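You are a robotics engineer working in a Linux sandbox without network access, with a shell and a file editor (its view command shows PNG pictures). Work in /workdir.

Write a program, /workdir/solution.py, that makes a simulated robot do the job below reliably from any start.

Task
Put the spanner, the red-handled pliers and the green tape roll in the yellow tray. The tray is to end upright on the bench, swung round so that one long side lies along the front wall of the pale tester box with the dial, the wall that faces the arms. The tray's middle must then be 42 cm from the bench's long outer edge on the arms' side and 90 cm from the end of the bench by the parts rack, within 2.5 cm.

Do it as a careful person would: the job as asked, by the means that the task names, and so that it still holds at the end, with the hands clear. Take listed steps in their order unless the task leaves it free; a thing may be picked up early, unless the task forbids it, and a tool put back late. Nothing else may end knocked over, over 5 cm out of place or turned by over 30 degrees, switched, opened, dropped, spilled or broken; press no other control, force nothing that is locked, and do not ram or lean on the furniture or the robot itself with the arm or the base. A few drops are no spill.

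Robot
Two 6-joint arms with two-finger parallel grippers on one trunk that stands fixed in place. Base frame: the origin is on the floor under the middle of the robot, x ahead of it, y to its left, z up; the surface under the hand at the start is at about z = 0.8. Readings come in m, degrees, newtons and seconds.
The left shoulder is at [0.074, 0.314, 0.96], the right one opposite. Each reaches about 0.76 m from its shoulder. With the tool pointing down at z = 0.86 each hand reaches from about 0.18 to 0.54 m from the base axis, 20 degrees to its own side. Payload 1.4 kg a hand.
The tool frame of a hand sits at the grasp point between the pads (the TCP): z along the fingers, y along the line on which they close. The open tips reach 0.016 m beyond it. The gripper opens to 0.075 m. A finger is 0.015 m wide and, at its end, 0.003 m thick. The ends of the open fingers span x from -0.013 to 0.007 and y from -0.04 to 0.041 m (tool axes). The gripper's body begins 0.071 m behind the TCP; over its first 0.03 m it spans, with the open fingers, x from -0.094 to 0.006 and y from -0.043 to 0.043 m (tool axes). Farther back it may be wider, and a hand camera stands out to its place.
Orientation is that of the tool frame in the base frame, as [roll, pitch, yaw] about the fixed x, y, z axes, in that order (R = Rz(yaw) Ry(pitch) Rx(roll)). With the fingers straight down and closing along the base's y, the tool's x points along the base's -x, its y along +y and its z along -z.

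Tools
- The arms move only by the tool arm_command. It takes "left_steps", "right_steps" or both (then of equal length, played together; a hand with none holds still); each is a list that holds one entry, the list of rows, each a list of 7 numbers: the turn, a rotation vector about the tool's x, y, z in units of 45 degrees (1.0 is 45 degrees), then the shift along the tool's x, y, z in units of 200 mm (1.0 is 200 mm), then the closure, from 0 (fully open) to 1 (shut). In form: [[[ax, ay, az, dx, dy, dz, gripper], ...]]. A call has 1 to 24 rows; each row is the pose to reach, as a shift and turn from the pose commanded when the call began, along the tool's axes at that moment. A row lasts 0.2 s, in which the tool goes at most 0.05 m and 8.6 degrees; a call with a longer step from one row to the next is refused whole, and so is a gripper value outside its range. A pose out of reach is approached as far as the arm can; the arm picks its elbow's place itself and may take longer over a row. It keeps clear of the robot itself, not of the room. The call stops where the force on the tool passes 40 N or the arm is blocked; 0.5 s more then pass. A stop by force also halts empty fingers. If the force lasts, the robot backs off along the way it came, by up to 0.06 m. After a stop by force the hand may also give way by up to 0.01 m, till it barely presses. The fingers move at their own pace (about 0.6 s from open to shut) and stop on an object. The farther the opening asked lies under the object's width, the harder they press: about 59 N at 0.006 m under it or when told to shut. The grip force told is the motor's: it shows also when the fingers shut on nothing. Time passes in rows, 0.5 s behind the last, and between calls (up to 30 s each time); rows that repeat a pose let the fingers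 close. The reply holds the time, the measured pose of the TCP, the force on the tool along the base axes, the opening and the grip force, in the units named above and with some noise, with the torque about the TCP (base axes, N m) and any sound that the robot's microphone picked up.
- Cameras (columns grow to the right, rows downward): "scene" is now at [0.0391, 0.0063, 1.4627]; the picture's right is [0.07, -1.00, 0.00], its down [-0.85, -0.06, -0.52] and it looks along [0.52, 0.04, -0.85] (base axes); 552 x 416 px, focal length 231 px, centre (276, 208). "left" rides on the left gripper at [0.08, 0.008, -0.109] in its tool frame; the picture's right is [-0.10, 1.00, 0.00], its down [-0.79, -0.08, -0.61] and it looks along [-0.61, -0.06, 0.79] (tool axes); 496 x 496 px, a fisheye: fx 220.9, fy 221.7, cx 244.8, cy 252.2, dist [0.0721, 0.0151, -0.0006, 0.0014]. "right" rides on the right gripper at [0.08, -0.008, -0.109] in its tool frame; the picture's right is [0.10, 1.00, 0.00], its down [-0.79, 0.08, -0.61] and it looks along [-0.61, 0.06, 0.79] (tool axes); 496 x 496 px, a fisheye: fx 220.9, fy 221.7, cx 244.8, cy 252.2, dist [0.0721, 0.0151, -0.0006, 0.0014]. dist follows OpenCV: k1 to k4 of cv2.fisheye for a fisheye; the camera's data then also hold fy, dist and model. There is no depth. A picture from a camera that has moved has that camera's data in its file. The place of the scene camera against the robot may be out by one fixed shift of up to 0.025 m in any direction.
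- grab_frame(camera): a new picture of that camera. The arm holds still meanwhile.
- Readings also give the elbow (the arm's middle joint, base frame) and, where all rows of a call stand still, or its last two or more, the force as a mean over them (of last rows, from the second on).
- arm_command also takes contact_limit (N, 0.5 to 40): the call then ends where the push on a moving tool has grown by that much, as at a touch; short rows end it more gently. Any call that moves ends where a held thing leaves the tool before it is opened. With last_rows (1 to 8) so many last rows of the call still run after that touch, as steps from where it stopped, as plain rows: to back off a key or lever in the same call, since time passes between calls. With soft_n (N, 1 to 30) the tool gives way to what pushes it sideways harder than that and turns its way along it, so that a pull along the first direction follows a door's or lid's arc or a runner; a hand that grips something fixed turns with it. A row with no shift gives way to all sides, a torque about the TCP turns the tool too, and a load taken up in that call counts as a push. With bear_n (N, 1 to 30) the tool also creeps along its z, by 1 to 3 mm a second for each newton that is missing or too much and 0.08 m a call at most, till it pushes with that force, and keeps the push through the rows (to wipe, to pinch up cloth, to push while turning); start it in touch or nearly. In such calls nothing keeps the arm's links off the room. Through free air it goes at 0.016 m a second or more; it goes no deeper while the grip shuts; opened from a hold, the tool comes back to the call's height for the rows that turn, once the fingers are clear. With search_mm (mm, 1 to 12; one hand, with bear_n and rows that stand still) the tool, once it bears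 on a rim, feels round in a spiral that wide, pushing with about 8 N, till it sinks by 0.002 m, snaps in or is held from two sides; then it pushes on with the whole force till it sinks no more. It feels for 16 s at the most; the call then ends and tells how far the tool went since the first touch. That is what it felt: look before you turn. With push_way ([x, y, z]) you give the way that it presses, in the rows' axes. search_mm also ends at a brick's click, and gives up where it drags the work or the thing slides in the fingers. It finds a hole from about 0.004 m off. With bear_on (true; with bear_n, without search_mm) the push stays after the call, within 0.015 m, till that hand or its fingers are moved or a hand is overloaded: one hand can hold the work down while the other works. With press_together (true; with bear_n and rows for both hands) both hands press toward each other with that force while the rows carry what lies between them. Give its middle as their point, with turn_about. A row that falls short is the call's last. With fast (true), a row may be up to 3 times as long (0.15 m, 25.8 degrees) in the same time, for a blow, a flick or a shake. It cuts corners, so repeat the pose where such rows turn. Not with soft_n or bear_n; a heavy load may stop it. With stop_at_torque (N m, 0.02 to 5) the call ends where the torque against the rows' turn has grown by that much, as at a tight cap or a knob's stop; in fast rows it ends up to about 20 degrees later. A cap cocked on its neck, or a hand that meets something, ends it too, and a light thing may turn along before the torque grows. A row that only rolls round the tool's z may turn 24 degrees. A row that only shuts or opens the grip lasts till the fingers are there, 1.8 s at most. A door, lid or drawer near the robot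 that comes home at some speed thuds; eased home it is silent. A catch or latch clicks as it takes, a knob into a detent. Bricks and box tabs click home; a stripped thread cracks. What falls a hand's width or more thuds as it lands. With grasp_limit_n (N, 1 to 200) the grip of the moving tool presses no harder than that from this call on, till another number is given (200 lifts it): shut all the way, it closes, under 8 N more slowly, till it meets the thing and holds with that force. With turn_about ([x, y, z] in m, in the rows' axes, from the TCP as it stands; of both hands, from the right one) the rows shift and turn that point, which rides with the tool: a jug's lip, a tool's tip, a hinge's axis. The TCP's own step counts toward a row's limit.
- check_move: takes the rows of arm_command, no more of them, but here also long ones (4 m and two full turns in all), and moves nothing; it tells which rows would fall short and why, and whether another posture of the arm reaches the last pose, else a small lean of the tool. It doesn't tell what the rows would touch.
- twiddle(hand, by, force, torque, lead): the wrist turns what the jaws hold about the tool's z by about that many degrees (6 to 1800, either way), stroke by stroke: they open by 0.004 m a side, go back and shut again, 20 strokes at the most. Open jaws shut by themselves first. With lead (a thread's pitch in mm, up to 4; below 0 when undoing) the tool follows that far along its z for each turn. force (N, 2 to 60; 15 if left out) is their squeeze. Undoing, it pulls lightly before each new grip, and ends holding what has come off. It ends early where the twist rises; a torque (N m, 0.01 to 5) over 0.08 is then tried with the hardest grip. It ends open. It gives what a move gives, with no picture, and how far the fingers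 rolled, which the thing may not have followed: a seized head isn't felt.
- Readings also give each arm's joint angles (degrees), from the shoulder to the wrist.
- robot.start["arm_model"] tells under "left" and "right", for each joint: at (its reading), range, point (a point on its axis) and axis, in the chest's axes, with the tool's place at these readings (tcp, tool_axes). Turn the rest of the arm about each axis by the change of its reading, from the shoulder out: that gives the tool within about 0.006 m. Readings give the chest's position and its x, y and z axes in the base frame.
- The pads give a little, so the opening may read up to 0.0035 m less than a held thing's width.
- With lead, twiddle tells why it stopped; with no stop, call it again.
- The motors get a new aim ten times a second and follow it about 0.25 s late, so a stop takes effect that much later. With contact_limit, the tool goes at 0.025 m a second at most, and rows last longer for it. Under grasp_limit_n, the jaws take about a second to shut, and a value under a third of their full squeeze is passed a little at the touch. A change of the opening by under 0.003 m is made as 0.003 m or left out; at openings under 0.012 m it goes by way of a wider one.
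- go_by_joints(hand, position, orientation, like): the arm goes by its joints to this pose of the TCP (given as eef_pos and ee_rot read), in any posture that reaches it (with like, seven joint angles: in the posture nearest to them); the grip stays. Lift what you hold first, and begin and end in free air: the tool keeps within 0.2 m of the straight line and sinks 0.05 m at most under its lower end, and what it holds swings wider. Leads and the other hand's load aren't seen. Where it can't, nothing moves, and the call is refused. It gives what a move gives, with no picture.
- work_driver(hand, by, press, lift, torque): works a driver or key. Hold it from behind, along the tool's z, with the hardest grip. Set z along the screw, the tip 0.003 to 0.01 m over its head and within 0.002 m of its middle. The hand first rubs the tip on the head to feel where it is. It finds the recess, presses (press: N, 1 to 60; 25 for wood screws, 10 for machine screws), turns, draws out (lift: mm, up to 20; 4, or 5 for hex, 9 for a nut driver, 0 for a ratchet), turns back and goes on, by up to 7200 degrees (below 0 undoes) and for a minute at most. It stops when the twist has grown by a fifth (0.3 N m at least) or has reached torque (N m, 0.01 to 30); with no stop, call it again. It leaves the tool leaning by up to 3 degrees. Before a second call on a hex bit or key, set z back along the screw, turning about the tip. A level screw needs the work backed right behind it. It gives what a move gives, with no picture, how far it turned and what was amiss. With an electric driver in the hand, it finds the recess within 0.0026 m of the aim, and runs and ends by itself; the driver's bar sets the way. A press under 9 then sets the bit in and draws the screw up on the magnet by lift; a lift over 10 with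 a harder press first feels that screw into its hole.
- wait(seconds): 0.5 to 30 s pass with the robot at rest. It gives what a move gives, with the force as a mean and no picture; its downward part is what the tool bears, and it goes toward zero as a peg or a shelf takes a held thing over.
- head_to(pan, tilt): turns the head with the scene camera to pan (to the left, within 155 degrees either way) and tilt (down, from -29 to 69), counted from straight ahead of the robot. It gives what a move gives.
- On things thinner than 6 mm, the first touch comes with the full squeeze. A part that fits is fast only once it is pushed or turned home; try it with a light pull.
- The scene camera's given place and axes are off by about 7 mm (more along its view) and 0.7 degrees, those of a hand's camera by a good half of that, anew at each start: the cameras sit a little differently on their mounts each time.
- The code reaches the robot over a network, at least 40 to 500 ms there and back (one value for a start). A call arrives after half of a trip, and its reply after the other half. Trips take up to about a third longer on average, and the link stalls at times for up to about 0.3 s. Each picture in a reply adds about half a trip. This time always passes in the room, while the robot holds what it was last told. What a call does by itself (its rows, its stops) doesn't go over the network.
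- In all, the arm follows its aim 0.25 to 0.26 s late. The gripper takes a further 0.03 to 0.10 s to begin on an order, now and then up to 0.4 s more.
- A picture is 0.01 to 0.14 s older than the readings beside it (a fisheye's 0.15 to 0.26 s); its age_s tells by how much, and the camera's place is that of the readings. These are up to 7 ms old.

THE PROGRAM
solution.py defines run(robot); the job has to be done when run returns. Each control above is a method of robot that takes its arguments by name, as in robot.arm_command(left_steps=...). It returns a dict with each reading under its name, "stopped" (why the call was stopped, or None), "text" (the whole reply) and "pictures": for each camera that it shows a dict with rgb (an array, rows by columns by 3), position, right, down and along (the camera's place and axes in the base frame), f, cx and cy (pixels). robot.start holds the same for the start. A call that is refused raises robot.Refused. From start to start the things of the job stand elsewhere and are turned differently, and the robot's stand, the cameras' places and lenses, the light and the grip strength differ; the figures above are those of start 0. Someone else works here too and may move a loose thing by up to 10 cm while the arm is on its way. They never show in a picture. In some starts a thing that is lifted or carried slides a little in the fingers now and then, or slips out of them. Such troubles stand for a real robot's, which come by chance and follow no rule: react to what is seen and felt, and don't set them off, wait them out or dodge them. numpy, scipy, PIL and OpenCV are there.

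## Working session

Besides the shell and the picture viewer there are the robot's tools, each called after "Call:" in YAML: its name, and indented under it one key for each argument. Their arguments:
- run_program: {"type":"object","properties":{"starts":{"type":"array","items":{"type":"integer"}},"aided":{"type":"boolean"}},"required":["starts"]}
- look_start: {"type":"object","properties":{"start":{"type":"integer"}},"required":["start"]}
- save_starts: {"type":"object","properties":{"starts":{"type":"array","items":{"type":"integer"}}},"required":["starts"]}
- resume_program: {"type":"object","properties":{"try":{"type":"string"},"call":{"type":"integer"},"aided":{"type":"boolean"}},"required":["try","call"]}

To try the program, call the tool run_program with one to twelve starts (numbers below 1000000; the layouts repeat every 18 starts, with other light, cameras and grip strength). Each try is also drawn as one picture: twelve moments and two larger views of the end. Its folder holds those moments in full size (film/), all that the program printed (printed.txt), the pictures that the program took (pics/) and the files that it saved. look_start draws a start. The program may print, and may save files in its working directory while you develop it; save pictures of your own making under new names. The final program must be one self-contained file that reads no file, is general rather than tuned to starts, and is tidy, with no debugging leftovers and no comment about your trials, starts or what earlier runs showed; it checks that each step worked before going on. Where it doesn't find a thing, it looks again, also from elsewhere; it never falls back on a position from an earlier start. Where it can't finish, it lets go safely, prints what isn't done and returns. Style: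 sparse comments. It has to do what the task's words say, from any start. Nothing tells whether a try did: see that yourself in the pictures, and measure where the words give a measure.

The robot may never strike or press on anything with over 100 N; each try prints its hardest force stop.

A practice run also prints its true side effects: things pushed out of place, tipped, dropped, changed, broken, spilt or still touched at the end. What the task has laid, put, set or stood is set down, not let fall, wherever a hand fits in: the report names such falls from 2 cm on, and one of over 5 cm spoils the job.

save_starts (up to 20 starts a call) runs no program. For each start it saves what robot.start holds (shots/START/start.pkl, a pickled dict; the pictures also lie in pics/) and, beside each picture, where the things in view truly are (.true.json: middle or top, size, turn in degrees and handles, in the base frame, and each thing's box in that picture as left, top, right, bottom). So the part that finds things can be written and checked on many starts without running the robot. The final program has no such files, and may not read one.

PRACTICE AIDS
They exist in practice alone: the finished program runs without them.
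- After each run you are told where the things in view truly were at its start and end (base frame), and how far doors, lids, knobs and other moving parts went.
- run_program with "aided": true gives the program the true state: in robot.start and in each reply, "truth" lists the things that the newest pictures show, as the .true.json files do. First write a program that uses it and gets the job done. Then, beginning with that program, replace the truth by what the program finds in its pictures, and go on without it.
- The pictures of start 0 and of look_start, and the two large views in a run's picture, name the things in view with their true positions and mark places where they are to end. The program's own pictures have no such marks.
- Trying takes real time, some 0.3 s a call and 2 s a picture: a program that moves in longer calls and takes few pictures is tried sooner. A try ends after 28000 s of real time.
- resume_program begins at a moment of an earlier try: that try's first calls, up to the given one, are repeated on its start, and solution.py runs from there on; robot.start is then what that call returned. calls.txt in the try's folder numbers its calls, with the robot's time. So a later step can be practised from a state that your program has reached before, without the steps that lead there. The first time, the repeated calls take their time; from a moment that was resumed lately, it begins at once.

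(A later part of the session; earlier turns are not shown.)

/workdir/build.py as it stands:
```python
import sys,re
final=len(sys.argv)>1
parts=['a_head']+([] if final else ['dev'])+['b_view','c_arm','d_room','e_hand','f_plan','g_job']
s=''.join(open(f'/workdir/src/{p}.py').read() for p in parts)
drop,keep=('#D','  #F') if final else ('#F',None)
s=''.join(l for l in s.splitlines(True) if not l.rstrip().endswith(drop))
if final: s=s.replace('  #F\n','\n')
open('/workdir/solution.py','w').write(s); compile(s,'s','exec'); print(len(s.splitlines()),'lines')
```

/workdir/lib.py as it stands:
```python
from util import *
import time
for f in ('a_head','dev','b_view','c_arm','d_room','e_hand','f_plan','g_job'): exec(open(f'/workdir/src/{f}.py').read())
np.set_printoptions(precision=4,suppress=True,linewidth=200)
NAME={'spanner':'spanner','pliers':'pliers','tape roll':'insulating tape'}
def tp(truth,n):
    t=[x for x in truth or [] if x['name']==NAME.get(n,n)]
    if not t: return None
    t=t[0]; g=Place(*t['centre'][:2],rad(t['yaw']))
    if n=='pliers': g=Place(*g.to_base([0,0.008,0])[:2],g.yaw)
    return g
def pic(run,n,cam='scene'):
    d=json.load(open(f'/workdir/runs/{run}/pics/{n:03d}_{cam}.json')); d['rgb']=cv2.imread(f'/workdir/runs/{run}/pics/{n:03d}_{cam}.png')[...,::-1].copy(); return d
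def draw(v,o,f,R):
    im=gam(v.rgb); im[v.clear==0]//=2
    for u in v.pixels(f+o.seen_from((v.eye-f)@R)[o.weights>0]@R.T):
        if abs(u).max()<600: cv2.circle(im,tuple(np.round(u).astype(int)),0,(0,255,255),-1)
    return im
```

Call:
run_program:
  starts: [102,91,80,81]
  aided: true

```text
start 102: the program ran to its end; ended at 394 s after 168 calls; force stops 0; side effects: none; picture: runs/027_start102/film.png
truly, at the start (base frame, m): spanner middle [0.335, 0.332, 0.804], turned 2.0 degrees; parts tray middle [0.47, -0.03, 0.845], turned -65.0 degrees; pliers middle [0.421, 0.244, 0.808], turned -5.0 degrees; insulating tape middle [0.408, -0.266, 0.809], turned 177.0 degrees; bench end top [0.82, 0.22, 0.8], turned -90.0 degrees; long bolt middle [0.368, -0.397, 0.893], turned -86.0 degrees; long bolt middle [0.275, -0.404, 0.893], turned -86.0 degrees; tub at the bench end middle [0.54, -0.27, 0.821], turned -90.0 degrees; finished motor middle [0.325, -0.447, 0.875], turned -86.0 degrees; motor cover middle [0.325, -0.447, 0.996], turned -86.0 degrees; long bolt middle [0.573, 0.247, 0.898], turned -90.0 degrees; pump cord middle [0.475, -0.452, 1.021]; long bolt middle [0.573, 0.153, 0.898], turned -90.0 degrees; open motor middle [0.62, 0.38, 0.875], turned -90.0 degrees; waiting motor middle [0.62, 0.2, 0.875], turned -90.0 degrees; motor cover middle [0.62, 0.2, 0.996], turned -90.0 degrees
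truly, at the end (base frame, m): spanner middle [0.301, 0.429, 0.804], turned -52.0 degrees; parts tray middle [0.47, -0.03, 0.845], turned -65.0 degrees; pliers middle [0.421, 0.244, 0.808], turned -5.0 degrees; insulating tape middle [0.408, -0.266, 0.809], turned 177.0 degrees; motor cover middle [0.325, -0.447, 0.996], turned -86.0 degrees; long bolt middle [0.275, -0.404, 0.893], turned -86.0 degrees; long bolt middle [0.282, -0.497, 0.893], turned -86.0 degrees; long bolt middle [0.27, -0.538, 0.893], turned -82.0 degrees; motor cover middle [0.323, -0.578, 0.996], turned -82.0 degrees; finished motor middle [0.325, -0.447, 0.875], turned -86.0 degrees; long bolt middle [0.368, -0.397, 0.893], turned -86.0 degrees; long bolt middle [0.283, -0.631, 0.893], turned -82.0 degrees; finished motor middle [0.323, -0.578, 0.875], turned -82.0 degrees; long bolt middle [0.271, -0.654, 0.893], turned -93.0 degrees; pump cord middle [0.475, -0.452, 1.021]; long bolt middle [0.573, 0.247, 0.898], turned -90.0 degrees

start 91: the program ran to its end; ended at 383 s after 146 calls; force stops 0; side effects: none; picture: runs/027_start91/film.png
truly, at the start (base frame, m): spanner middle [0.401, 0.405, 0.804], turned 175.0 degrees; parts tray middle [0.52, 0.02, 0.845], turned -65.0 degrees; pliers middle [0.373, 0.254, 0.808], turned 14.0 degrees; insulating tape middle [0.476, -0.227, 0.809], turned -149.0 degrees; bench end top [0.87, 0.27, 0.8], turned -90.0 degrees; long bolt middle [0.418, -0.347, 0.893], turned -86.0 degrees; tub at the bench end middle [0.59, -0.22, 0.821], turned -90.0 degrees; finished motor middle [0.375, -0.397, 0.875], turned -86.0 degrees; long bolt middle [0.425, -0.44, 0.893], turned -86.0 degrees; pump cord middle [0.525,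 -0.402, 1.021]; long bolt middle [0.325, -0.354, 0.893], turned -86.0 degrees; motor cover middle [0.375, -0.397, 0.996], turned -86.0 degrees; long bolt middle [0.32, -0.488, 0.893], turned -82.0 degrees; finished motor middle [0.373, -0.528, 0.875], turned -82.0 degrees; pump cord middle [0.554, -0.567, 0.987]; screw tub middle [0.611, -0.558, 0.817], turned -90.0 degrees
truly, at the end (base frame, m): spanner middle [0.351, 0.427, 0.804], turned 126.0 degrees; parts tray middle [0.52, 0.02, 0.845], turned -65.0 degrees; pliers middle [0.373, 0.254, 0.808], turned 14.0 degrees; insulating tape middle [0.476, -0.227, 0.809], turned -149.0 degrees; bench end top [0.87, 0.27, 0.8], turned -90.0 degrees; motor cover middle [0.375, -0.397, 0.996], turned -86.0 degrees; long bolt middle [0.325, -0.354, 0.893], turned -86.0 degrees; long bolt middle [0.332, -0.447, 0.893], turned -86.0 degrees; long bolt middle [0.32, -0.488, 0.893], turned -82.0 degrees; motor cover middle [0.373, -0.528, 0.996], turned -82.0 degrees; finished motor middle [0.375, -0.397, 0.875], turned -86.0 degrees; long bolt middle [0.333, -0.581, 0.893], turned -82.0 degrees; long bolt middle [0.321, -0.604, 0.893], turned -93.0 degrees; long bolt middle [0.623, 0.297, 0.898], turned -90.0 degrees; long bolt middle [0.413, -0.475, 0.893], turned -82.0 degrees; long bolt middle [0.418, -0.347, 0.893], turned -86.0 degrees

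start 80: the program ran to its end; ended at 360 s after 145 calls; force stops 0; side effects: none; picture: runs/027_start80/film.png
truly, at the start (base frame, m): spanner middle [0.397, 0.447, 0.804], turned 113.0 degrees; parts tray middle [0.52, 0.02, 0.845], turned -65.0 degrees; pliers middle [0.432, 0.271, 0.808], turned 148.0 degrees; insulating tape middle [0.342, -0.265, 0.809], turned -101.0 degrees; bench end top [0.87, 0.27, 0.8], turned -90.0 degrees; long bolt middle [0.418, -0.347, 0.893], turned -86.0 degrees; tub at the bench end middle [0.59, -0.22, 0.821], turned -90.0 degrees; finished motor middle [0.375, -0.397, 0.875], turned -86.0 degrees; pump cord middle [0.525, -0.402, 1.021]; motor cover middle [0.375, -0.397, 0.996], turned -86.0 degrees; long bolt middle [0.325, -0.354, 0.893], turned -86.0 degrees; long bolt middle [0.623, 0.297, 0.898], turned -90.0 degrees; long bolt middle [0.623, 0.203, 0.898], turned -90.0 degrees; finished motor middle [0.373, -0.528, 0.875], turned -82.0 degrees; motor cover middle [0.373, -0.528, 0.996], turned -82.0 degrees; waiting motor middle [0.67, 0.25, 0.875], turned -90.0 degrees
truly, at the end (base frame, m): spanner middle [0.366, 0.422, 0.804], turned -54.0 degrees; parts tray middle [0.52, 0.02, 0.845], turned -65.0 degrees; pliers middle [0.432, 0.271, 0.808], turned 148.0 degrees; insulating tape middle [0.342, -0.265, 0.809], turned -101.0 degrees; bench end top [0.87, 0.27, 0.8], turned -90.0 degrees; motor cover middle [0.375, -0.397, 0.996], turned -86.0 degrees; long bolt middle [0.32, -0.488, 0.893], turned -82.0 degrees; long bolt middle [0.332, -0.447, 0.893], turned -86.0 degrees; motor cover middle [0.373, -0.528, 0.996], turned -82.0 degrees; long bolt middle [0.325, -0.354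, 0.893], turned -86.0 degrees; long bolt middle [0.623, 0.297, 0.898], turned -90.0 degrees; long bolt middle [0.333, -0.581, 0.893], turned -82.0 degrees; long bolt middle [0.321, -0.604, 0.893], turned -93.0 degrees; finished motor middle [0.375, -0.397, 0.875], turned -86.0 degrees; open motor middle [0.67, 0.43, 0.875], turned -90.0 degrees; long bolt middle [0.413, -0.475, 0.893], turned -82.0 degrees

start 81: the program ran to its end; ended at 471 s after 194 calls; force stops 0; side effects: none; picture: runs/027_start81/film.png
truly, at the start (base frame, m): spanner middle [0.348, 0.372, 0.804], turned 17.0 degrees; parts tray middle [0.47, -0.03, 0.845], turned -65.0 degrees; pliers middle [0.383, 0.214, 0.808], turned -176.0 degrees; insulating tape middle [0.29, -0.288, 0.809], turned 82.0 degrees; bench end top [0.82, 0.22, 0.8], turned -90.0 degrees; long bolt middle [0.368, -0.397, 0.893], turned -86.0 degrees; long bolt middle [0.275, -0.404, 0.893], turned -86.0 degrees; tub at the bench end middle [0.54, -0.27, 0.821], turned -90.0 degrees; finished motor middle [0.325, -0.447, 0.875], turned -86.0 degrees; motor cover middle [0.325, -0.447, 0.996], turned -86.0 degrees; long bolt middle [0.573, 0.247, 0.898], turned -90.0 degrees; pump cord middle [0.475, -0.452, 1.021]; long bolt middle [0.573, 0.153, 0.898], turned -90.0 degrees; open motor middle [0.62, 0.38, 0.875], turned -90.0 degrees; waiting motor middle [0.62, 0.2, 0.875], turned -90.0 degrees; motor cover middle [0.62, 0.2, 0.996], turned -90.0 degrees
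truly, at the end (base frame, m): spanner middle [0.297, 0.434, 0.804], turned -55.0 degrees; parts tray middle [0.47, -0.03, 0.845], turned -65.0 degrees; pliers middle [0.383, 0.214, 0.808], turned -176.0 degrees; insulating tape middle [0.29, -0.288, 0.809], turned 82.0 degrees; bench end top [0.82, 0.22, 0.8], turned -90.0 degrees; motor cover middle [0.325, -0.447, 0.996], turned -86.0 degrees; long bolt middle [0.275, -0.404, 0.893], turned -86.0 degrees; long bolt middle [0.282, -0.497, 0.893], turned -86.0 degrees; long bolt middle [0.27, -0.538, 0.893], turned -82.0 degrees; motor cover middle [0.323, -0.578, 0.996], turned -82.0 degrees; finished motor middle [0.325, -0.447, 0.875], turned -86.0 degrees; long bolt middle [0.368, -0.397, 0.893], turned -86.0 degrees; long bolt middle [0.283, -0.631, 0.893], turned -82.0 degrees; finished motor middle [0.323, -0.578, 0.875], turned -82.0 degrees; long bolt middle [0.271, -0.654, 0.893], turned -93.0 degrees; pump cord middle [0.475, -0.452, 1.021]
Setback: the hand camera does not show the spanner.
```

```bash
cd /workdir && for s in 102 91 80 81; do echo == $s; python3 show.py 027_start$s 0 999 q | grep -E "scene spanner|lay|trouble|sight" | awk '/sight/{ if ($0 ~ /q0\.[0-5]/) print; next} {print}' | cut -c1-150; done
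```

```text
== 102
9 scene spanner [0.328 0.328] 4 s0.55
22 scene spanner [0.360 0.606] 96 s0.38
25 sight#5 spanner [0.389 0.271 0.814] -14 s0.24 q0.23 e0.03 true [0.335 0.332] 2
50 lay target=(0.095, 0.42, 88) edge=0.23453075840465593
62 scene spanner [0.338 0.436] 92 s0.49
85 lay target=(0.06, 0.45, 65) edge=0.23453075840465593
98 scene spanner [0.294 0.468] 68 s0.48
122 lay target=(0.062, 0.36, 90) edge=0.23453075840465593
135 scene spanner [0.302 0.368] 92 s0.59
158 lay target=(0.075, 0.42, 125) edge=0.23453075840465593
172 scene spanner [0.316 0.436] -48 s0.52
== 91
9 scene spanner [0.412 0.392] 176 s0.74
22 scene spanner [0.404 0.402] 176 s0.71
39 sight#7 spanner [0.404 0.407 0.801] 174 s0.64 q0.52 e0.12 true [0.401 0.405] 175
43 lay target=(0.095, 0.42, 88) edge=0.2782529732847942
55 scene spanner [0.374 0.414] -88 s0.55
74 lay target=(0.06, 0.45, 65) edge=0.2782529732847942
86 scene spanner [0.338 0.442] -112 s0.63
106 lay target=(0.062, 0.36, 90) edge=0.2782529732847942
117 scene spanner [0.342 0.352] -88 s0.67
137 lay target=(0.075, 0.42, 125) edge=0.2782529732847942
151 scene spanner [0.348 0.422] 128 s0.58
== 80
9 scene spanner [0.420 0.444] 112 s0.64
22 scene spanner [0.404 0.452] 112 s0.63
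41 lay target=(0.095, 0.42, 88) edge=0.29038710276844537
53 scene spanner [0.388 0.426] 88 s0.56
72 lay target=(0.06, 0.45, 65) edge=0.29038710276844537
84 scene spanner [0.350 0.458] 64 s0.63
103 lay target=(0.062, 0.36, 90) edge=0.29038710276844537
115 scene spanner [0.356 0.366] 96 s0.53
135 lay target=(0.075, 0.42, 125) edge=0.29038710276844537
149 scene spanner [0.374 0.430] -56 s0.56
== 81
9 scene spanner [0.356 0.360] 16 s0.72
22 scene spanner [0.348 0.382] 16 s0.72
38 sight#7 spanner [0.342 0.365 0.789] 17 s0.57 q0.58 e0.03 true [0.348 0.372] 17
39 sight#7 spanner [0.342 0.365 0.789] 17 s0.56 q0.56 e0.14 true [0.348 0.372] 17
43 sight#8 spanner [0.338 0.358 0.797] 24 s0.48 q0.42 e0.12 true [0.348 0.372] 17
47 lay target=(0.095, 0.42, 88) edge=0.22093306923646522
59 scene spanner [0.316 0.446] 88 s0.52
83 lay target=(0.06, 0.45, 65) edge=0.22093306923646522
96 scene spanner [0.264 0.468] 68 s0.57
124 lay target=(0.062, 0.36, 90) edge=0.22093306923646522
138 scene spanner [0.280 0.372] 92 s0.77
151 sight#22 spanner [0.278 0.367 0.792] 91 s0.36 q0.30 e0.03 true [0.338 0.401] 88
152 sight#22 spanner [0.335 0.319 0.794] 92 s0.39 q0.33 e0.14 true [0.338 0.401] 88
153 trouble text=the hand camera does not show the spanner
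158 scene spanner [0.338 0.414] 88 s0.52
161 sight#24 spanner [0.389 0.257 0.817] -9 s0.14 q0.00 e0.03 true [0.338 0.401] 88
188 lay target=(0.075, 0.42, 125) edge=0.22093306923646522
202 scene spanner [0.296 0.444] 124 s0.56
```

```bash
cd /workdir && python3 build.py
```

```text
1269 lines
```

Call:
run_program:
  starts: [105,107,108,109,110,111,113,114,116,117,118,120]

```text
start 105: the program ran to its end; ended at 531 s after 189 calls; force stops 0; side effects: none; picture: runs/028_start105/film.png
truly, at the start (base frame, m): spanner middle [0.389, 0.394, 0.804], turned -7.0 degrees; parts tray middle [0.52, 0.02, 0.845], turned -65.0 degrees; pliers middle [0.506, 0.307, 0.808], turned -1.0 degrees; insulating tape middle [0.396, -0.28, 0.809], turned 57.0 degrees; bench end top [0.87, 0.27, 0.8], turned -90.0 degrees; long bolt middle [0.418, -0.347, 0.893], turned -86.0 degrees; tub at the bench end middle [0.59, -0.22, 0.821], turned -90.0 degrees; finished motor middle [0.375, -0.397, 0.875], turned -86.0 degrees; pump cord middle [0.525, -0.402, 1.021]; long bolt middle [0.325, -0.354, 0.893], turned -86.0 degrees; motor cover middle [0.375, -0.397, 0.996], turned -86.0 degrees; long bolt middle [0.623, 0.297, 0.898], turned -90.0 degrees; long bolt middle [0.623, 0.203, 0.898], turned -90.0 degrees; finished motor middle [0.373, -0.528, 0.875], turned -82.0 degrees; motor cover middle [0.373, -0.528, 0.996], turned -82.0 degrees; waiting motor middle [0.67, 0.25, 0.875], turned -90.0 degrees
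truly, at the end (base frame, m): spanner middle [0.69, 0.012, 0.808], turned 59.0 degrees; parts tray middle [0.696, 0.009, 0.845], turned -90.0 degrees; pliers middle [0.696, -0.012, 0.816], turned -72.0 degrees; insulating tape middle [0.699, 0.065, 0.825], turned -147.0 degrees; motor cover middle [0.375, -0.397, 0.996], turned -86.0 degrees; long bolt middle [0.32, -0.488, 0.893], turned -82.0 degrees; long bolt middle [0.332, -0.447, 0.893], turned -86.0 degrees; long bolt middle [0.325, -0.354, 0.893], turned -86.0 degrees; motor cover middle [0.373, -0.528, 0.996], turned -82.0 degrees; long bolt middle [0.333, -0.581, 0.893], turned -82.0 degrees; long bolt middle [0.321, -0.604, 0.893], turned -93.0 degrees; finished motor middle [0.375, -0.397, 0.875], turned -86.0 degrees; long bolt middle [0.413, -0.475, 0.893], turned -82.0 degrees; finished motor middle [0.373, -0.528, 0.875], turned -82.0 degrees; motor cover middle [0.365, -0.653, 0.996], turned -93.0 degrees; long bolt middle [0.418, -0.347, 0.893], turned -86.0 degrees
truly, parts that move: tester switch turns from 0 (shut) to 44 (open) degrees: -0 at the start, -0 to -0 on the way, -0 at the end; test button slides from 0 (shut) to 4 (open) mm: -0 at the start, -0 to -0 on the way, -0 at the end
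Setback: a move was stopped: stopped in row 6 (left hand): the held thing left the tool; the commanded pose is now the measured one.
Setback: a move was stopped: stopped in row 8 (left hand): the held thing left the tool; the commanded pose is now the measured one.

start 107: the program ran to its end; ended at 354 s after 144 calls; force stops 0; side effects: none; picture: runs/028_start107/film.png
truly, at the start (base frame, m): spanner middle [0.358, 0.375, 0.804], turned -139.0 degrees; parts tray middle [0.47, -0.03, 0.845], turned -65.0 degrees; pliers middle [0.431, 0.191, 0.808], turned -179.0 degrees; insulating tape middle [0.431, -0.288, 0.809], turned 169.0 degrees; bench end top [0.82, 0.22, 0.8], turned -90.0 degrees; long bolt middle [0.368, -0.397, 0.893], turned -86.0 degrees; long bolt middle [0.275, -0.404, 0.893], turned -86.0 degrees; tub at the bench end middle [0.54, -0.27, 0.821], turned -90.0 degrees; finished motor middle [0.325, -0.447, 0.875], turned -86.0 degrees; long bolt middle [0.573, 0.247, 0.898], turned -90.0 degrees; motor cover middle [0.325, -0.447, 0.996], turned -86.0 degrees; pump cord middle [0.475, -0.452, 1.021]; long bolt middle [0.573, 0.153, 0.898], turned -90.0 degrees; open motor middle [0.62, 0.38, 0.875], turned -90.0 degrees; waiting motor middle [0.62, 0.2, 0.875], turned -90.0 degrees; motor cover middle [0.62, 0.2, 0.996], turned -90.0 degrees
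truly, at the end (base frame, m): spanner middle [0.643, -0.017, 0.808], turned -127.0 degrees; parts tray middle [0.646, -0.042, 0.845], turned -90.0 degrees; pliers middle [0.65, -0.061, 0.813], turned 121.0 degrees; insulating tape middle [0.646, -0.02, 0.827], turned -94.0 degrees; motor cover middle [0.325, -0.447, 0.996], turned -86.0 degrees; long bolt middle [0.275, -0.404, 0.893], turned -86.0 degrees; long bolt middle [0.282, -0.497, 0.893], turned -86.0 degrees; long bolt middle [0.27, -0.538, 0.893], turned -82.0 degrees; motor cover middle [0.323, -0.578, 0.996], turned -82.0 degrees; finished motor middle [0.325, -0.447, 0.875], turned -86.0 degrees; long bolt middle [0.368, -0.397, 0.893], turned -86.0 degrees; finished motor middle [0.323, -0.578, 0.875], turned -82.0 degrees; long bolt middle [0.271, -0.654, 0.893], turned -93.0 degrees; pump cord middle [0.475, -0.452, 1.021]; motor cover middle [0.315, -0.703, 0.996], turned -93.0 degrees; finished motor middle [0.315, -0.703, 0.875], turned -93.0 degrees
truly, parts that move: tester switch turns from 0 (shut) to 44 (open) degrees: -0 at the start, -0 to -0 on the way, -0 at the end; test button slides from 0 (shut) to 4 (open) mm: -0 at the start, -0 to -0 on the way, -0 at the end

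start 108: the program ran to its end; ended at 435 s after 177 calls; force stops 0; side effects: none; picture: runs/028_start108/film.png
truly, at the start (base frame, m): spanner middle [0.414, 0.453, 0.804], turned -80.0 degrees; parts tray middle [0.52, 0.02, 0.845], turned -65.0 degrees; pliers middle [0.374, 0.277, 0.808], turned 3.0 degrees; insulating tape middle [0.399, -0.208, 0.809], turned -28.0 degrees; bench end top [0.87, 0.27, 0.8], turned -90.0 degrees; long bolt middle [0.418, -0.347, 0.893], turned -86.0 degrees; tub at the bench end middle [0.59, -0.22, 0.821], turned -90.0 degrees; finished motor middle [0.375, -0.397, 0.875], turned -86.0 degrees; pump cord middle [0.525, -0.402, 1.021]; long bolt middle [0.325, -0.354, 0.893], turned -86.0 degrees; motor cover middle [0.375, -0.397, 0.996], turned -86.0 degrees; finished motor middle [0.373, -0.528, 0.875], turned -82.0 degrees; motor cover middle [0.373, -0.528, 0.996], turned -82.0 degrees; pump cord middle [0.554, -0.567, 0.987]; screw tub middle [0.611, -0.558, 0.817], turned -90.0 degrees; waiting motor's plug middle [0.782, -0.19, 0.812], turned -91.0 degrees
truly, at the end (base frame, m): spanner middle [0.68, 0.025, 0.808], turned -117.0 degrees; parts tray middle [0.695, 0.006, 0.845], turned -90.0 degrees; pliers middle [0.705, -0.017, 0.814], turned -68.0 degrees; insulating tape middle [0.663, -0.041, 0.817], turned -37.0 degrees; motor cover middle [0.375, -0.397, 0.996], turned -86.0 degrees; long bolt middle [0.325, -0.354, 0.893], turned -86.0 degrees; long bolt middle [0.332, -0.447, 0.893], turned -86.0 degrees; long bolt middle [0.32, -0.488, 0.893], turned -82.0 degrees; motor cover middle [0.373, -0.528, 0.996], turned -82.0 degrees; finished motor middle [0.375, -0.397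, 0.875], turned -86.0 degrees; long bolt middle [0.333, -0.581, 0.893], turned -82.0 degrees; long bolt middle [0.321, -0.604, 0.893], turned -93.0 degrees; long bolt middle [0.413, -0.475, 0.893], turned -82.0 degrees; long bolt middle [0.418, -0.347, 0.893], turned -86.0 degrees; finished motor middle [0.373, -0.528, 0.875], turned -82.0 degrees; motor cover middle [0.365, -0.653, 0.996], turned -93.0 degrees
truly, parts that move: test button slides from 0 (shut) to 4 (open) mm: -0 at the start, -0 to -0 on the way, -0 at the end
Setback: the hand camera does not show the spanner.

start 109: the program ran to its end; ended at 352 s after 146 calls; force stops 0; side effects: none; picture: runs/028_start109/film.png
truly, at the start (base frame, m): spanner middle [0.401, 0.405, 0.804], turned 175.0 degrees; parts tray middle [0.52, 0.02, 0.845], turned -65.0 degrees; pliers middle [0.373, 0.254, 0.808], turned 14.0 degrees; insulating tape middle [0.476, -0.227, 0.809], turned -149.0 degrees; bench end top [0.87, 0.27, 0.8], turned -90.0 degrees; long bolt middle [0.418, -0.347, 0.893], turned -86.0 degrees; tub at the bench end middle [0.59, -0.22, 0.821], turned -90.0 degrees; finished motor middle [0.375, -0.397, 0.875], turned -86.0 degrees; pump cord middle [0.525, -0.402, 1.021]; motor cover middle [0.375, -0.397, 0.996], turned -86.0 degrees; long bolt middle [0.325, -0.354, 0.893], turned -86.0 degrees; pump cord middle [0.554, -0.567, 0.987]; screw tub middle [0.611, -0.558, 0.817], turned -90.0 degrees; waiting motor's plug middle [0.782, -0.19, 0.812], turned -91.0 degrees; motor cover middle [0.67, 0.58, 0.854], turned -90.0 degrees; cord hank middle [0.626, -0.417, 1.262], turned -90.0 degrees
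truly, at the end (base frame, m): spanner middle [0.683, 0.029, 0.808], turned -118.0 degrees; parts tray middle [0.698, 0.008, 0.845], turned -90.0 degrees; pliers middle [0.682, -0.006, 0.816], turned -66.0 degrees; insulating tape middle [0.659, -0.045, 0.823], turned -151.0 degrees; motor cover middle [0.375, -0.397, 0.996], turned -86.0 degrees; long bolt middle [0.325, -0.354, 0.893], turned -86.0 degrees; long bolt middle [0.332, -0.447, 0.893], turned -86.0 degrees; long bolt middle [0.32, -0.488, 0.893], turned -82.0 degrees; motor cover middle [0.373, -0.528, 0.996], turned -82.0 degrees; finished motor middle [0.375, -0.397, 0.875], turned -86.0 degrees; long bolt middle [0.333, -0.581, 0.893], turned -82.0 degrees; long bolt middle [0.321, -0.604, 0.893], turned -93.0 degrees; long bolt middle [0.413, -0.475, 0.893], turned -82.0 degrees; long bolt middle [0.418, -0.347, 0.893], turned -86.0 degrees; finished motor middle [0.373, -0.528, 0.875], turned -82.0 degrees; motor cover middle [0.365, -0.653, 0.996], turned -93.0 degrees
truly, parts that move: tester switch turns from 0 (shut) to 44 (open) degrees: -0 at the start, -0 to -0 on the way, -0 at the end; test button slides from 0 (shut) to 4 (open) mm: -0 at the start, -0 to -0 on the way, -0 at the end

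start 110: the program ran to its end; ended at 432 s after 175 calls; force stops 0; side effects: none; picture: runs/028_start110/film.png
truly, at the start (base frame, m): spanner middle [0.43, 0.353, 0.804], turned 143.0 degrees; parts tray middle [0.47, -0.03, 0.845], turned -65.0 degrees; pliers middle [0.38, 0.201, 0.808], turned -2.0 degrees; insulating tape middle [0.407, -0.27, 0.809], turned 43.0 degrees; long bolt middle [0.368, -0.397, 0.893], turned -86.0 degrees; long bolt middle [0.275, -0.404, 0.893], turned -86.0 degrees; finished motor middle [0.325, -0.447, 0.875], turned -86.0 degrees; tub at the bench end middle [0.54, -0.27, 0.821], turned -90.0 degrees; motor cover middle [0.325, -0.447, 0.996], turned -86.0 degrees; long bolt middle [0.573, 0.247, 0.898], turned -90.0 degrees; pump cord middle [0.475, -0.452, 1.021]; long bolt middle [0.573, 0.153, 0.898], turned -90.0 degrees; open motor middle [0.62, 0.38, 0.875], turned -90.0 degrees; waiting motor middle [0.62, 0.2, 0.875], turned -90.0 degrees; motor cover middle [0.62, 0.2, 0.996], turned -90.0 degrees; finished motor middle [0.323, -0.578, 0.875], turned -82.0 degrees
truly, at the end (base frame, m): spanner middle [0.652, -0.02, 0.808], turned -129.0 degrees; parts tray middle [0.644, -0.039, 0.845], turned -90.0 degrees; pliers middle [0.638, -0.048, 0.817], turned -59.0 degrees; insulating tape middle [0.661, 0.007, 0.828], turned -165.0 degrees; motor cover middle [0.325, -0.447, 0.996], turned -86.0 degrees; long bolt middle [0.275, -0.404, 0.893], turned -86.0 degrees; long bolt middle [0.282, -0.497, 0.893], turned -86.0 degrees; long bolt middle [0.27, -0.538, 0.893], turned -82.0 degrees; motor cover middle [0.323, -0.578, 0.996], turned -82.0 degrees; finished motor middle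 [0.325, -0.447, 0.875], turned -86.0 degrees; long bolt middle [0.368, -0.397, 0.893], turned -86.0 degrees; long bolt middle [0.283, -0.631, 0.893], turned -82.0 degrees; long bolt middle [0.271, -0.654, 0.893], turned -93.0 degrees; finished motor middle [0.323, -0.578, 0.875], turned -82.0 degrees; pump cord middle [0.475, -0.452, 1.021]; motor cover middle [0.315, -0.703, 0.996], turned -93.0 degrees
truly, parts that move: test button slides from 0 (shut) to 4 (open) mm: -0 at the start, -0 to -0 on the way, -0 at the end
Setback: a move was stopped: stopped in row 7 (right hand): the held thing left the tool; the commanded pose is now the measured one.

start 111: the program ran to its end; ended at 842 s after 315 calls; force stops 0; side effects: none; picture: runs/028_start111/film.png
truly, at the start (base frame, m): spanner middle [0.514, 0.352, 0.804], turned -99.0 degrees; parts tray middle [0.52, 0.02, 0.845], turned -65.0 degrees; pliers middle [0.375, 0.243, 0.808], turned -14.0 degrees; insulating tape middle [0.362, -0.286, 0.809], turned -102.0 degrees; bench end top [0.87, 0.27, 0.8], turned -90.0 degrees; long bolt middle [0.418, -0.347, 0.893], turned -86.0 degrees; tub at the bench end middle [0.59, -0.22, 0.821], turned -90.0 degrees; finished motor middle [0.375, -0.397, 0.875], turned -86.0 degrees; long bolt middle [0.425, -0.44, 0.893], turned -86.0 degrees; pump cord middle [0.525, -0.402, 1.021]; long bolt middle [0.325, -0.354, 0.893], turned -86.0 degrees; motor cover middle [0.375, -0.397, 0.996], turned -86.0 degrees; pump cord middle [0.554, -0.567, 0.987]; screw tub middle [0.611, -0.558, 0.817], turned -90.0 degrees; waiting motor's plug middle [0.782, -0.19, 0.812], turned -91.0 degrees; motor cover middle [0.67, 0.58, 0.854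], turned -90.0 degrees
truly, at the end (base frame, m): spanner middle [0.602, 0.43, 0.804], turned -113.0 degrees; parts tray middle [0.693, 0.013, 0.845], turned -90.0 degrees; pliers middle [0.693, 0.001, 0.812], turned -76.0 degrees; insulating tape middle [0.702, 0.056, 0.826], turned 46.0 degrees; bench end top [0.87, 0.27, 0.8], turned -90.0 degrees; motor cover middle [0.375, -0.397, 0.996], turned -86.0 degrees; long bolt middle [0.332, -0.447, 0.893], turned -86.0 degrees; long bolt middle [0.32, -0.488, 0.893], turned -82.0 degrees; long bolt middle [0.325, -0.354, 0.893], turned -86.0 degrees; motor cover middle [0.373, -0.528, 0.996], turned -82.0 degrees; long bolt middle [0.333, -0.581, 0.893], turned -82.0 degrees; finished motor middle [0.375, -0.397, 0.875], turned -86.0 degrees; long bolt middle [0.321, -0.604, 0.893], turned -93.0 degrees; long bolt middle [0.413, -0.475, 0.893], turned -82.0 degrees; finished motor middle [0.373, -0.528, 0.875], turned -82.0 degrees; long bolt middle [0.418, -0.347, 0.893], turned -86.0 degrees
truly, parts that move: socket bit turns from 0 (shut) to 360 (open) degrees: 0 at the start, 0 to 0 on the way, 0 at the end; test button slides from 0 (shut) to 4 (open) mm: -0 at the start, -0 to -0 on the way, -0 at the end; throttle lever turns from 0 (shut) to 11 (open) degrees: -0 at the start, -0 to -0 on the way, -0 at the end
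Setback: the hand camera does not show the spanner.
Setback: the fingers missed the spanner.
Setback: something is in the way of the spanner.
Setback: something is in the way of the spanner.
Setback: something is in the way of the spanner.
Setback: something is in the way of the spanner.
Setback: something is in the way of the spanner.
Setback: something is in the way of the spanner.
Not done: putting the spanner in the tray.

start 113: the program ran to its end; ended at 379 s after 154 calls; force stops 0; side effects: none; picture: runs/028_start113/film.png
truly, at the start (base frame, m): spanner middle [0.472, 0.439, 0.804], turned -129.0 degrees; parts tray middle [0.52, 0.02, 0.845], turned -65.0 degrees; pliers middle [0.466, 0.249, 0.808], turned -2.0 degrees; insulating tape middle [0.407, -0.224, 0.809], turned -56.0 degrees; bench end top [0.87, 0.27, 0.8], turned -90.0 degrees; long bolt middle [0.418, -0.347, 0.893], turned -86.0 degrees; tub at the bench end middle [0.59, -0.22, 0.821], turned -90.0 degrees; finished motor middle [0.375, -0.397, 0.875], turned -86.0 degrees; pump cord middle [0.525, -0.402, 1.021]; long bolt middle [0.325, -0.354, 0.893], turned -86.0 degrees; motor cover middle [0.375, -0.397, 0.996], turned -86.0 degrees; finished motor middle [0.373, -0.528, 0.875], turned -82.0 degrees; motor cover middle [0.373, -0.528, 0.996], turned -82.0 degrees; pump cord middle [0.554, -0.567, 0.987]; screw tub middle [0.611, -0.558, 0.817], turned -90.0 degrees; waiting motor's plug middle [0.782, -0.19, 0.812], turned -91.0 degrees
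truly, at the end (base frame, m): spanner middle [0.677, 0.015, 0.808], turned -119.0 degrees; parts tray middle [0.694, 0.01, 0.845], turned -90.0 degrees; pliers middle [0.671, -0.015, 0.816], turned -67.0 degrees; insulating tape middle [0.711, -0.006, 0.825], turned -115.0 degrees; motor cover middle [0.375, -0.397, 0.996], turned -86.0 degrees; long bolt middle [0.32, -0.488, 0.893], turned -82.0 degrees; long bolt middle [0.332, -0.447, 0.893], turned -86.0 degrees; long bolt middle [0.325, -0.354, 0.893], turned -86.0 degrees; motor cover middle [0.373, -0.528, 0.996], turned -82.0 degrees; long bolt middle [0.333, -0.581, 0.893], turned -82.0 degrees; long bolt middle [0.321, -0.604, 0.893], turned -93.0 degrees; finished motor middle [0.375, -0.397, 0.875], turned -86.0 degrees; long bolt middle [0.413, -0.475, 0.893], turned -82.0 degrees; finished motor middle [0.373, -0.528, 0.875], turned -82.0 degrees; long bolt middle [0.418, -0.347, 0.893], turned -86.0 degrees; motor cover middle [0.365, -0.653, 0.996], turned -93.0 degrees
truly, parts that move: tester switch turns from 0 (shut) to 44 (open) degrees: -0 at the start, -0 to -0 on the way, -0 at the end; test button slides from 0 (shut) to 4 (open) mm: -0 at the start, -0 to -0 on the way, -0 at the end

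start 114: the program ran to its end; ended at 350 s after 146 calls; force stops 0; side effects: none; picture: runs/028_start114/film.png
truly, at the start (base frame, m): spanner middle [0.449, 0.426, 0.804], turned -133.0 degrees; parts tray middle [0.47, -0.03, 0.845], turned -65.0 degrees; pliers middle [0.351, 0.208, 0.808], turned -179.0 degrees; insulating tape middle [0.378, -0.3, 0.809], turned 132.0 degrees; bench end top [0.82, 0.22, 0.8], turned -90.0 degrees; long bolt middle [0.368, -0.397, 0.893], turned -86.0 degrees; long bolt middle [0.275, -0.404, 0.893], turned -86.0 degrees; tub at the bench end middle [0.54, -0.27, 0.821], turned -90.0 degrees; finished motor middle [0.325, -0.447, 0.875], turned -86.0 degrees; long bolt middle [0.573, 0.247, 0.898], turned -90.0 degrees; motor cover middle [0.325, -0.447, 0.996], turned -86.0 degrees; pump cord middle [0.475, -0.452, 1.021]; long bolt middle [0.573, 0.153, 0.898], turned -90.0 degrees; open motor middle [0.62, 0.38, 0.875], turned -90.0 degrees; waiting motor middle [0.62, 0.2, 0.875], turned -90.0 degrees; motor cover middle [0.62, 0.2, 0.996], turned -90.0 degrees
truly, at the end (base frame, m): spanner middle [0.663, -0.009, 0.808], turned -132.0 degrees; parts tray middle [0.644, -0.041, 0.845], turned -90.0 degrees; pliers middle [0.678, -0.036, 0.814], turned 115.0 degrees; insulating tape middle [0.639, -0.033, 0.827], turned 42.0 degrees; motor cover middle [0.325, -0.447, 0.996], turned -86.0 degrees; long bolt middle [0.275, -0.404, 0.893], turned -86.0 degrees; long bolt middle [0.282, -0.497, 0.893], turned -86.0 degrees; long bolt middle [0.27, -0.538, 0.893], turned -82.0 degrees; motor cover middle [0.323, -0.578, 0.996], turned -82.0 degrees; finished motor middle [0.325,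 -0.447, 0.875], turned -86.0 degrees; long bolt middle [0.368, -0.397, 0.893], turned -86.0 degrees; finished motor middle [0.323, -0.578, 0.875], turned -82.0 degrees; pump cord middle [0.475, -0.452, 1.021]; motor cover middle [0.315, -0.703, 0.996], turned -93.0 degrees; finished motor middle [0.315, -0.703, 0.875], turned -93.0 degrees; pump cord middle [0.504, -0.617, 0.987]
truly, parts that move: tester switch turns from 0 (shut) to 44 (open) degrees: -0 at the start, -0 to -0 on the way, -0 at the end; test button slides from 0 (shut) to 4 (open) mm: -0 at the start, -0 to -0 on the way, -0 at the end

start 116: the program ran to its end; ended at 602 s after 221 calls; force stops 0; side effects: none; picture: runs/028_start116/film.png
truly, at the start (base frame, m): spanner middle [0.397, 0.447, 0.804], turned 113.0 degrees; parts tray middle [0.52, 0.02, 0.845], turned -65.0 degrees; pliers middle [0.432, 0.271, 0.808], turned 148.0 degrees; insulating tape middle [0.342, -0.265, 0.809], turned -101.0 degrees; bench end top [0.87, 0.27, 0.8], turned -90.0 degrees; long bolt middle [0.418, -0.347, 0.893], turned -86.0 degrees; tub at the bench end middle [0.59, -0.22, 0.821], turned -90.0 degrees; finished motor middle [0.375, -0.397, 0.875], turned -86.0 degrees; pump cord middle [0.525, -0.402, 1.021]; motor cover middle [0.375, -0.397, 0.996], turned -86.0 degrees; long bolt middle [0.325, -0.354, 0.893], turned -86.0 degrees; long bolt middle [0.623, 0.297, 0.898], turned -90.0 degrees; long bolt middle [0.623, 0.203, 0.898], turned -90.0 degrees; waiting motor middle [0.67, 0.25, 0.875], turned -90.0 degrees; pump cord middle [0.554, -0.567, 0.987]; motor cover middle [0.67, 0.25, 0.996], turned -90.0 degrees
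truly, at the end (base frame, m): spanner middle [0.675, 0.026, 0.808], turned 63.0 degrees; parts tray middle [0.693, 0.011, 0.845], turned -90.0 degrees; pliers middle [0.677, 0.026, 0.817], turned -119.0 degrees; insulating tape middle [0.723, -0.017, 0.813], turned 173.0 degrees; motor cover middle [0.375, -0.397, 0.996], turned -86.0 degrees; long bolt middle [0.32, -0.488, 0.893], turned -82.0 degrees; long bolt middle [0.332, -0.447, 0.893], turned -86.0 degrees; motor cover middle [0.373, -0.528, 0.996], turned -82.0 degrees; long bolt middle [0.325, -0.354, 0.893], turned -86.0 degrees; long bolt middle [0.333, -0.581, 0.893], turned -82.0 degrees; long bolt middle [0.321, -0.604, 0.893], turned -93.0 degrees; finished motor middle [0.375, -0.397, 0.875], turned -86.0 degrees; long bolt middle [0.413, -0.475, 0.893], turned -82.0 degrees; finished motor middle [0.373, -0.528, 0.875], turned -82.0 degrees; motor cover middle [0.365, -0.653, 0.996], turned -93.0 degrees; long bolt middle [0.418, -0.347, 0.893], turned -86.0 degrees
truly, parts that move: test button slides from 0 (shut) to 4 (open) mm: -0 at the start, -0 to -0 on the way, -0 at the end
Setback: a move was stopped: stopped in row 9 (left hand): the held thing left the tool; the commanded pose is now the measured one.
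Setback: a move was stopped: stopped in row 8 (left hand): the held thing left the tool; the commanded pose is now the measured one.
Setback: a move was stopped: stopped in row 7 (right hand): the held thing left the tool; the commanded pose is now the measured one.

start 117: the program ran to its end; ended at 373 s after 152 calls; force stops 0; side effects: none; picture: runs/028_start117/film.png
truly, at the start (base frame, m): spanner middle [0.348, 0.372, 0.804], turned 17.0 degrees; parts tray middle [0.47, -0.03, 0.845], turned -65.0 degrees; pliers middle [0.383, 0.214, 0.808], turned -176.0 degrees; insulating tape middle [0.29, -0.288, 0.809], turned 82.0 degrees; bench end top [0.82, 0.22, 0.8], turned -90.0 degrees; long bolt middle [0.368, -0.397, 0.893], turned -86.0 degrees; long bolt middle [0.275, -0.404, 0.893], turned -86.0 degrees; tub at the bench end middle [0.54, -0.27, 0.821], turned -90.0 degrees; finished motor middle [0.325, -0.447, 0.875], turned -86.0 degrees; motor cover middle [0.325, -0.447, 0.996], turned -86.0 degrees; long bolt middle [0.573, 0.247, 0.898], turned -90.0 degrees; pump cord middle [0.475, -0.452, 1.021]; long bolt middle [0.573, 0.153, 0.898], turned -90.0 degrees; open motor middle [0.62, 0.38, 0.875], turned -90.0 degrees; waiting motor middle [0.62, 0.2, 0.875], turned -90.0 degrees; motor cover middle [0.62, 0.2, 0.996], turned -90.0 degrees
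truly, at the end (base frame, m): spanner middle [0.623, -0.022, 0.808], turned -70.0 degrees; parts tray middle [0.646, -0.04, 0.845], turned -90.0 degrees; pliers middle [0.666, -0.048, 0.814], turned 62.0 degrees; insulating tape middle [0.641, -0.058, 0.833], turned -7.0 degrees; motor cover middle [0.325, -0.447, 0.996], turned -86.0 degrees; long bolt middle [0.275, -0.404, 0.893], turned -86.0 degrees; long bolt middle [0.282, -0.497, 0.893], turned -86.0 degrees; long bolt middle [0.27, -0.538, 0.893], turned -82.0 degrees; motor cover middle [0.323, -0.578, 0.996], turned -82.0 degrees; finished motor middle [0.325, -0.447, 0.875], turned -86.0 degrees; long bolt middle [0.368, -0.397, 0.893], turned -86.0 degrees; finished motor middle [0.323, -0.578, 0.875], turned -82.0 degrees; long bolt middle [0.271, -0.654, 0.893], turned -93.0 degrees; pump cord middle [0.475, -0.452, 1.021]; motor cover middle [0.315, -0.703, 0.996], turned -93.0 degrees; finished motor middle [0.315, -0.703, 0.875], turned -93.0 degrees
truly, parts that move: tester switch turns from 0 (shut) to 44 (open) degrees: -0 at the start, -0 to -0 on the way, -0 at the end; test button slides from 0 (shut) to 4 (open) mm: -0 at the start, -0 to -0 on the way, -0 at the end

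start 118: the program ran to its end; ended at 603 s after 228 calls; force stops 0; side effects: none; picture: runs/028_start118/film.png
truly, at the start (base frame, m): spanner middle [0.425, 0.447, 0.804], turned -52.0 degrees; parts tray middle [0.52, 0.07, 0.845], turned -65.0 degrees; pliers middle [0.425, 0.321, 0.808], turned -8.0 degrees; insulating tape middle [0.375, -0.197, 0.809], turned -25.0 degrees; long bolt middle [0.418, -0.297, 0.893], turned -86.0 degrees; long bolt middle [0.325, -0.304, 0.893], turned -86.0 degrees; finished motor middle [0.375, -0.347, 0.875], turned -86.0 degrees; motor cover middle [0.375, -0.347, 0.996], turned -86.0 degrees; long bolt middle [0.332, -0.397, 0.893], turned -86.0 degrees; tub at the bench end middle [0.59, -0.17, 0.821], turned -90.0 degrees; long bolt middle [0.32, -0.438, 0.893], turned -82.0 degrees; pump cord middle [0.525, -0.352, 1.021]; long bolt middle [0.623, 0.347, 0.898], turned -90.0 degrees; long bolt middle [0.623, 0.253, 0.898], turned -90.0 degrees; finished motor middle [0.373, -0.478, 0.875], turned -82.0 degrees; waiting motor middle [0.67, 0.3, 0.875], turned -90.0 degrees
truly, at the end (base frame, m): spanner middle [0.685, 0.071, 0.808], turned 64.0 degrees; parts tray middle [0.692, 0.063, 0.845], turned -90.0 degrees; pliers middle [0.681, 0.056, 0.818], turned -68.0 degrees; insulating tape middle [0.657, 0.001, 0.818], turned -79.0 degrees; bench end top [0.87, 0.32, 0.8], turned -90.0 degrees; long bolt middle [0.32, -0.438, 0.893], turned -82.0 degrees; motor cover middle [0.375, -0.347, 0.996], turned -86.0 degrees; motor cover middle [0.373, -0.478, 0.996], turned -82.0 degrees; long bolt middle [0.332, -0.397, 0.893], turned -86.0 degrees; long bolt middle [0.325, -0.304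, 0.893], turned -86.0 degrees; long bolt middle [0.333, -0.531, 0.893], turned -82.0 degrees; long bolt middle [0.321, -0.554, 0.893], turned -93.0 degrees; motor cover middle [0.365, -0.603, 0.996], turned -93.0 degrees; finished motor middle [0.375, -0.347, 0.875], turned -86.0 degrees; finished motor middle [0.373, -0.478, 0.875], turned -82.0 degrees; long bolt middle [0.413, -0.425, 0.893], turned -82.0 degrees
truly, parts that move: test button slides from 0 (shut) to 4 (open) mm: -0 at the start, -0 to -0 on the way, -0 at the end
Setback: a move was stopped: stopped in row 7 (left hand): the held thing left the tool; the commanded pose is now the measured one.
Setback: a move was stopped: stopped in row 6 (left hand): the held thing left the tool; the commanded pose is now the measured one.
Setback: a move was stopped: stopped in row 9 (right hand): the held thing left the tool; the commanded pose is now the measured one.

start 120: the program ran to its end; ended at 369 s after 147 calls; force stops 0; side effects: none; picture: runs/028_start120/film.png
truly, at the start (base frame, m): spanner middle [0.335, 0.332, 0.804], turned 2.0 degrees; parts tray middle [0.47, -0.03, 0.845], turned -65.0 degrees; pliers middle [0.421, 0.244, 0.808], turned -5.0 degrees; insulating tape middle [0.408, -0.266, 0.809], turned 177.0 degrees; bench end top [0.82, 0.22, 0.8], turned -90.0 degrees; long bolt middle [0.368, -0.397, 0.893], turned -86.0 degrees; long bolt middle [0.275, -0.404, 0.893], turned -86.0 degrees; finished motor middle [0.325, -0.447, 0.875], turned -86.0 degrees; tub at the bench end middle [0.54, -0.27, 0.821], turned -90.0 degrees; motor cover middle [0.325, -0.447, 0.996], turned -86.0 degrees; long bolt middle [0.573, 0.247, 0.898], turned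 -90.0 degrees; pump cord middle [0.475, -0.452, 1.021]; long bolt middle [0.573, 0.153, 0.898], turned -90.0 degrees; open motor middle [0.62, 0.38, 0.875], turned -90.0 degrees; waiting motor middle [0.62, 0.2, 0.875], turned -90.0 degrees; motor cover middle [0.62, 0.2, 0.996], turned -90.0 degrees
truly, at the end (base frame, m): spanner middle [0.648, -0.037, 0.808], turned 52.0 degrees; parts tray middle [0.644, -0.039, 0.845], turned -90.0 degrees; pliers middle [0.641, -0.046, 0.818], turned -59.0 degrees; insulating tape middle [0.656, -0.049, 0.835], turned 176.0 degrees; motor cover middle [0.325, -0.447, 0.996], turned -86.0 degrees; long bolt middle [0.275, -0.404, 0.893], turned -86.0 degrees; long bolt middle [0.282, -0.497, 0.893], turned -86.0 degrees; long bolt middle [0.27, -0.538, 0.893], turned -82.0 degrees; motor cover middle [0.323, -0.578, 0.996], turned -82.0 degrees; finished motor middle [0.325, -0.447, 0.875], turned -86.0 degrees; long bolt middle [0.368, -0.397, 0.893], turned -86.0 degrees; long bolt middle [0.283, -0.631, 0.893], turned -82.0 degrees; finished motor middle [0.323, -0.578, 0.875], turned -82.0 degrees; long bolt middle [0.271, -0.654, 0.893], turned -93.0 degrees; pump cord middle [0.475, -0.452, 1.021]; motor cover middle [0.315, -0.703, 0.996], turned -93.0 degrees
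truly, parts that move: test button slides from 0 (shut) to 4 (open) mm: -0 at the start, -0 to -0 on the way, -0 at the end
```

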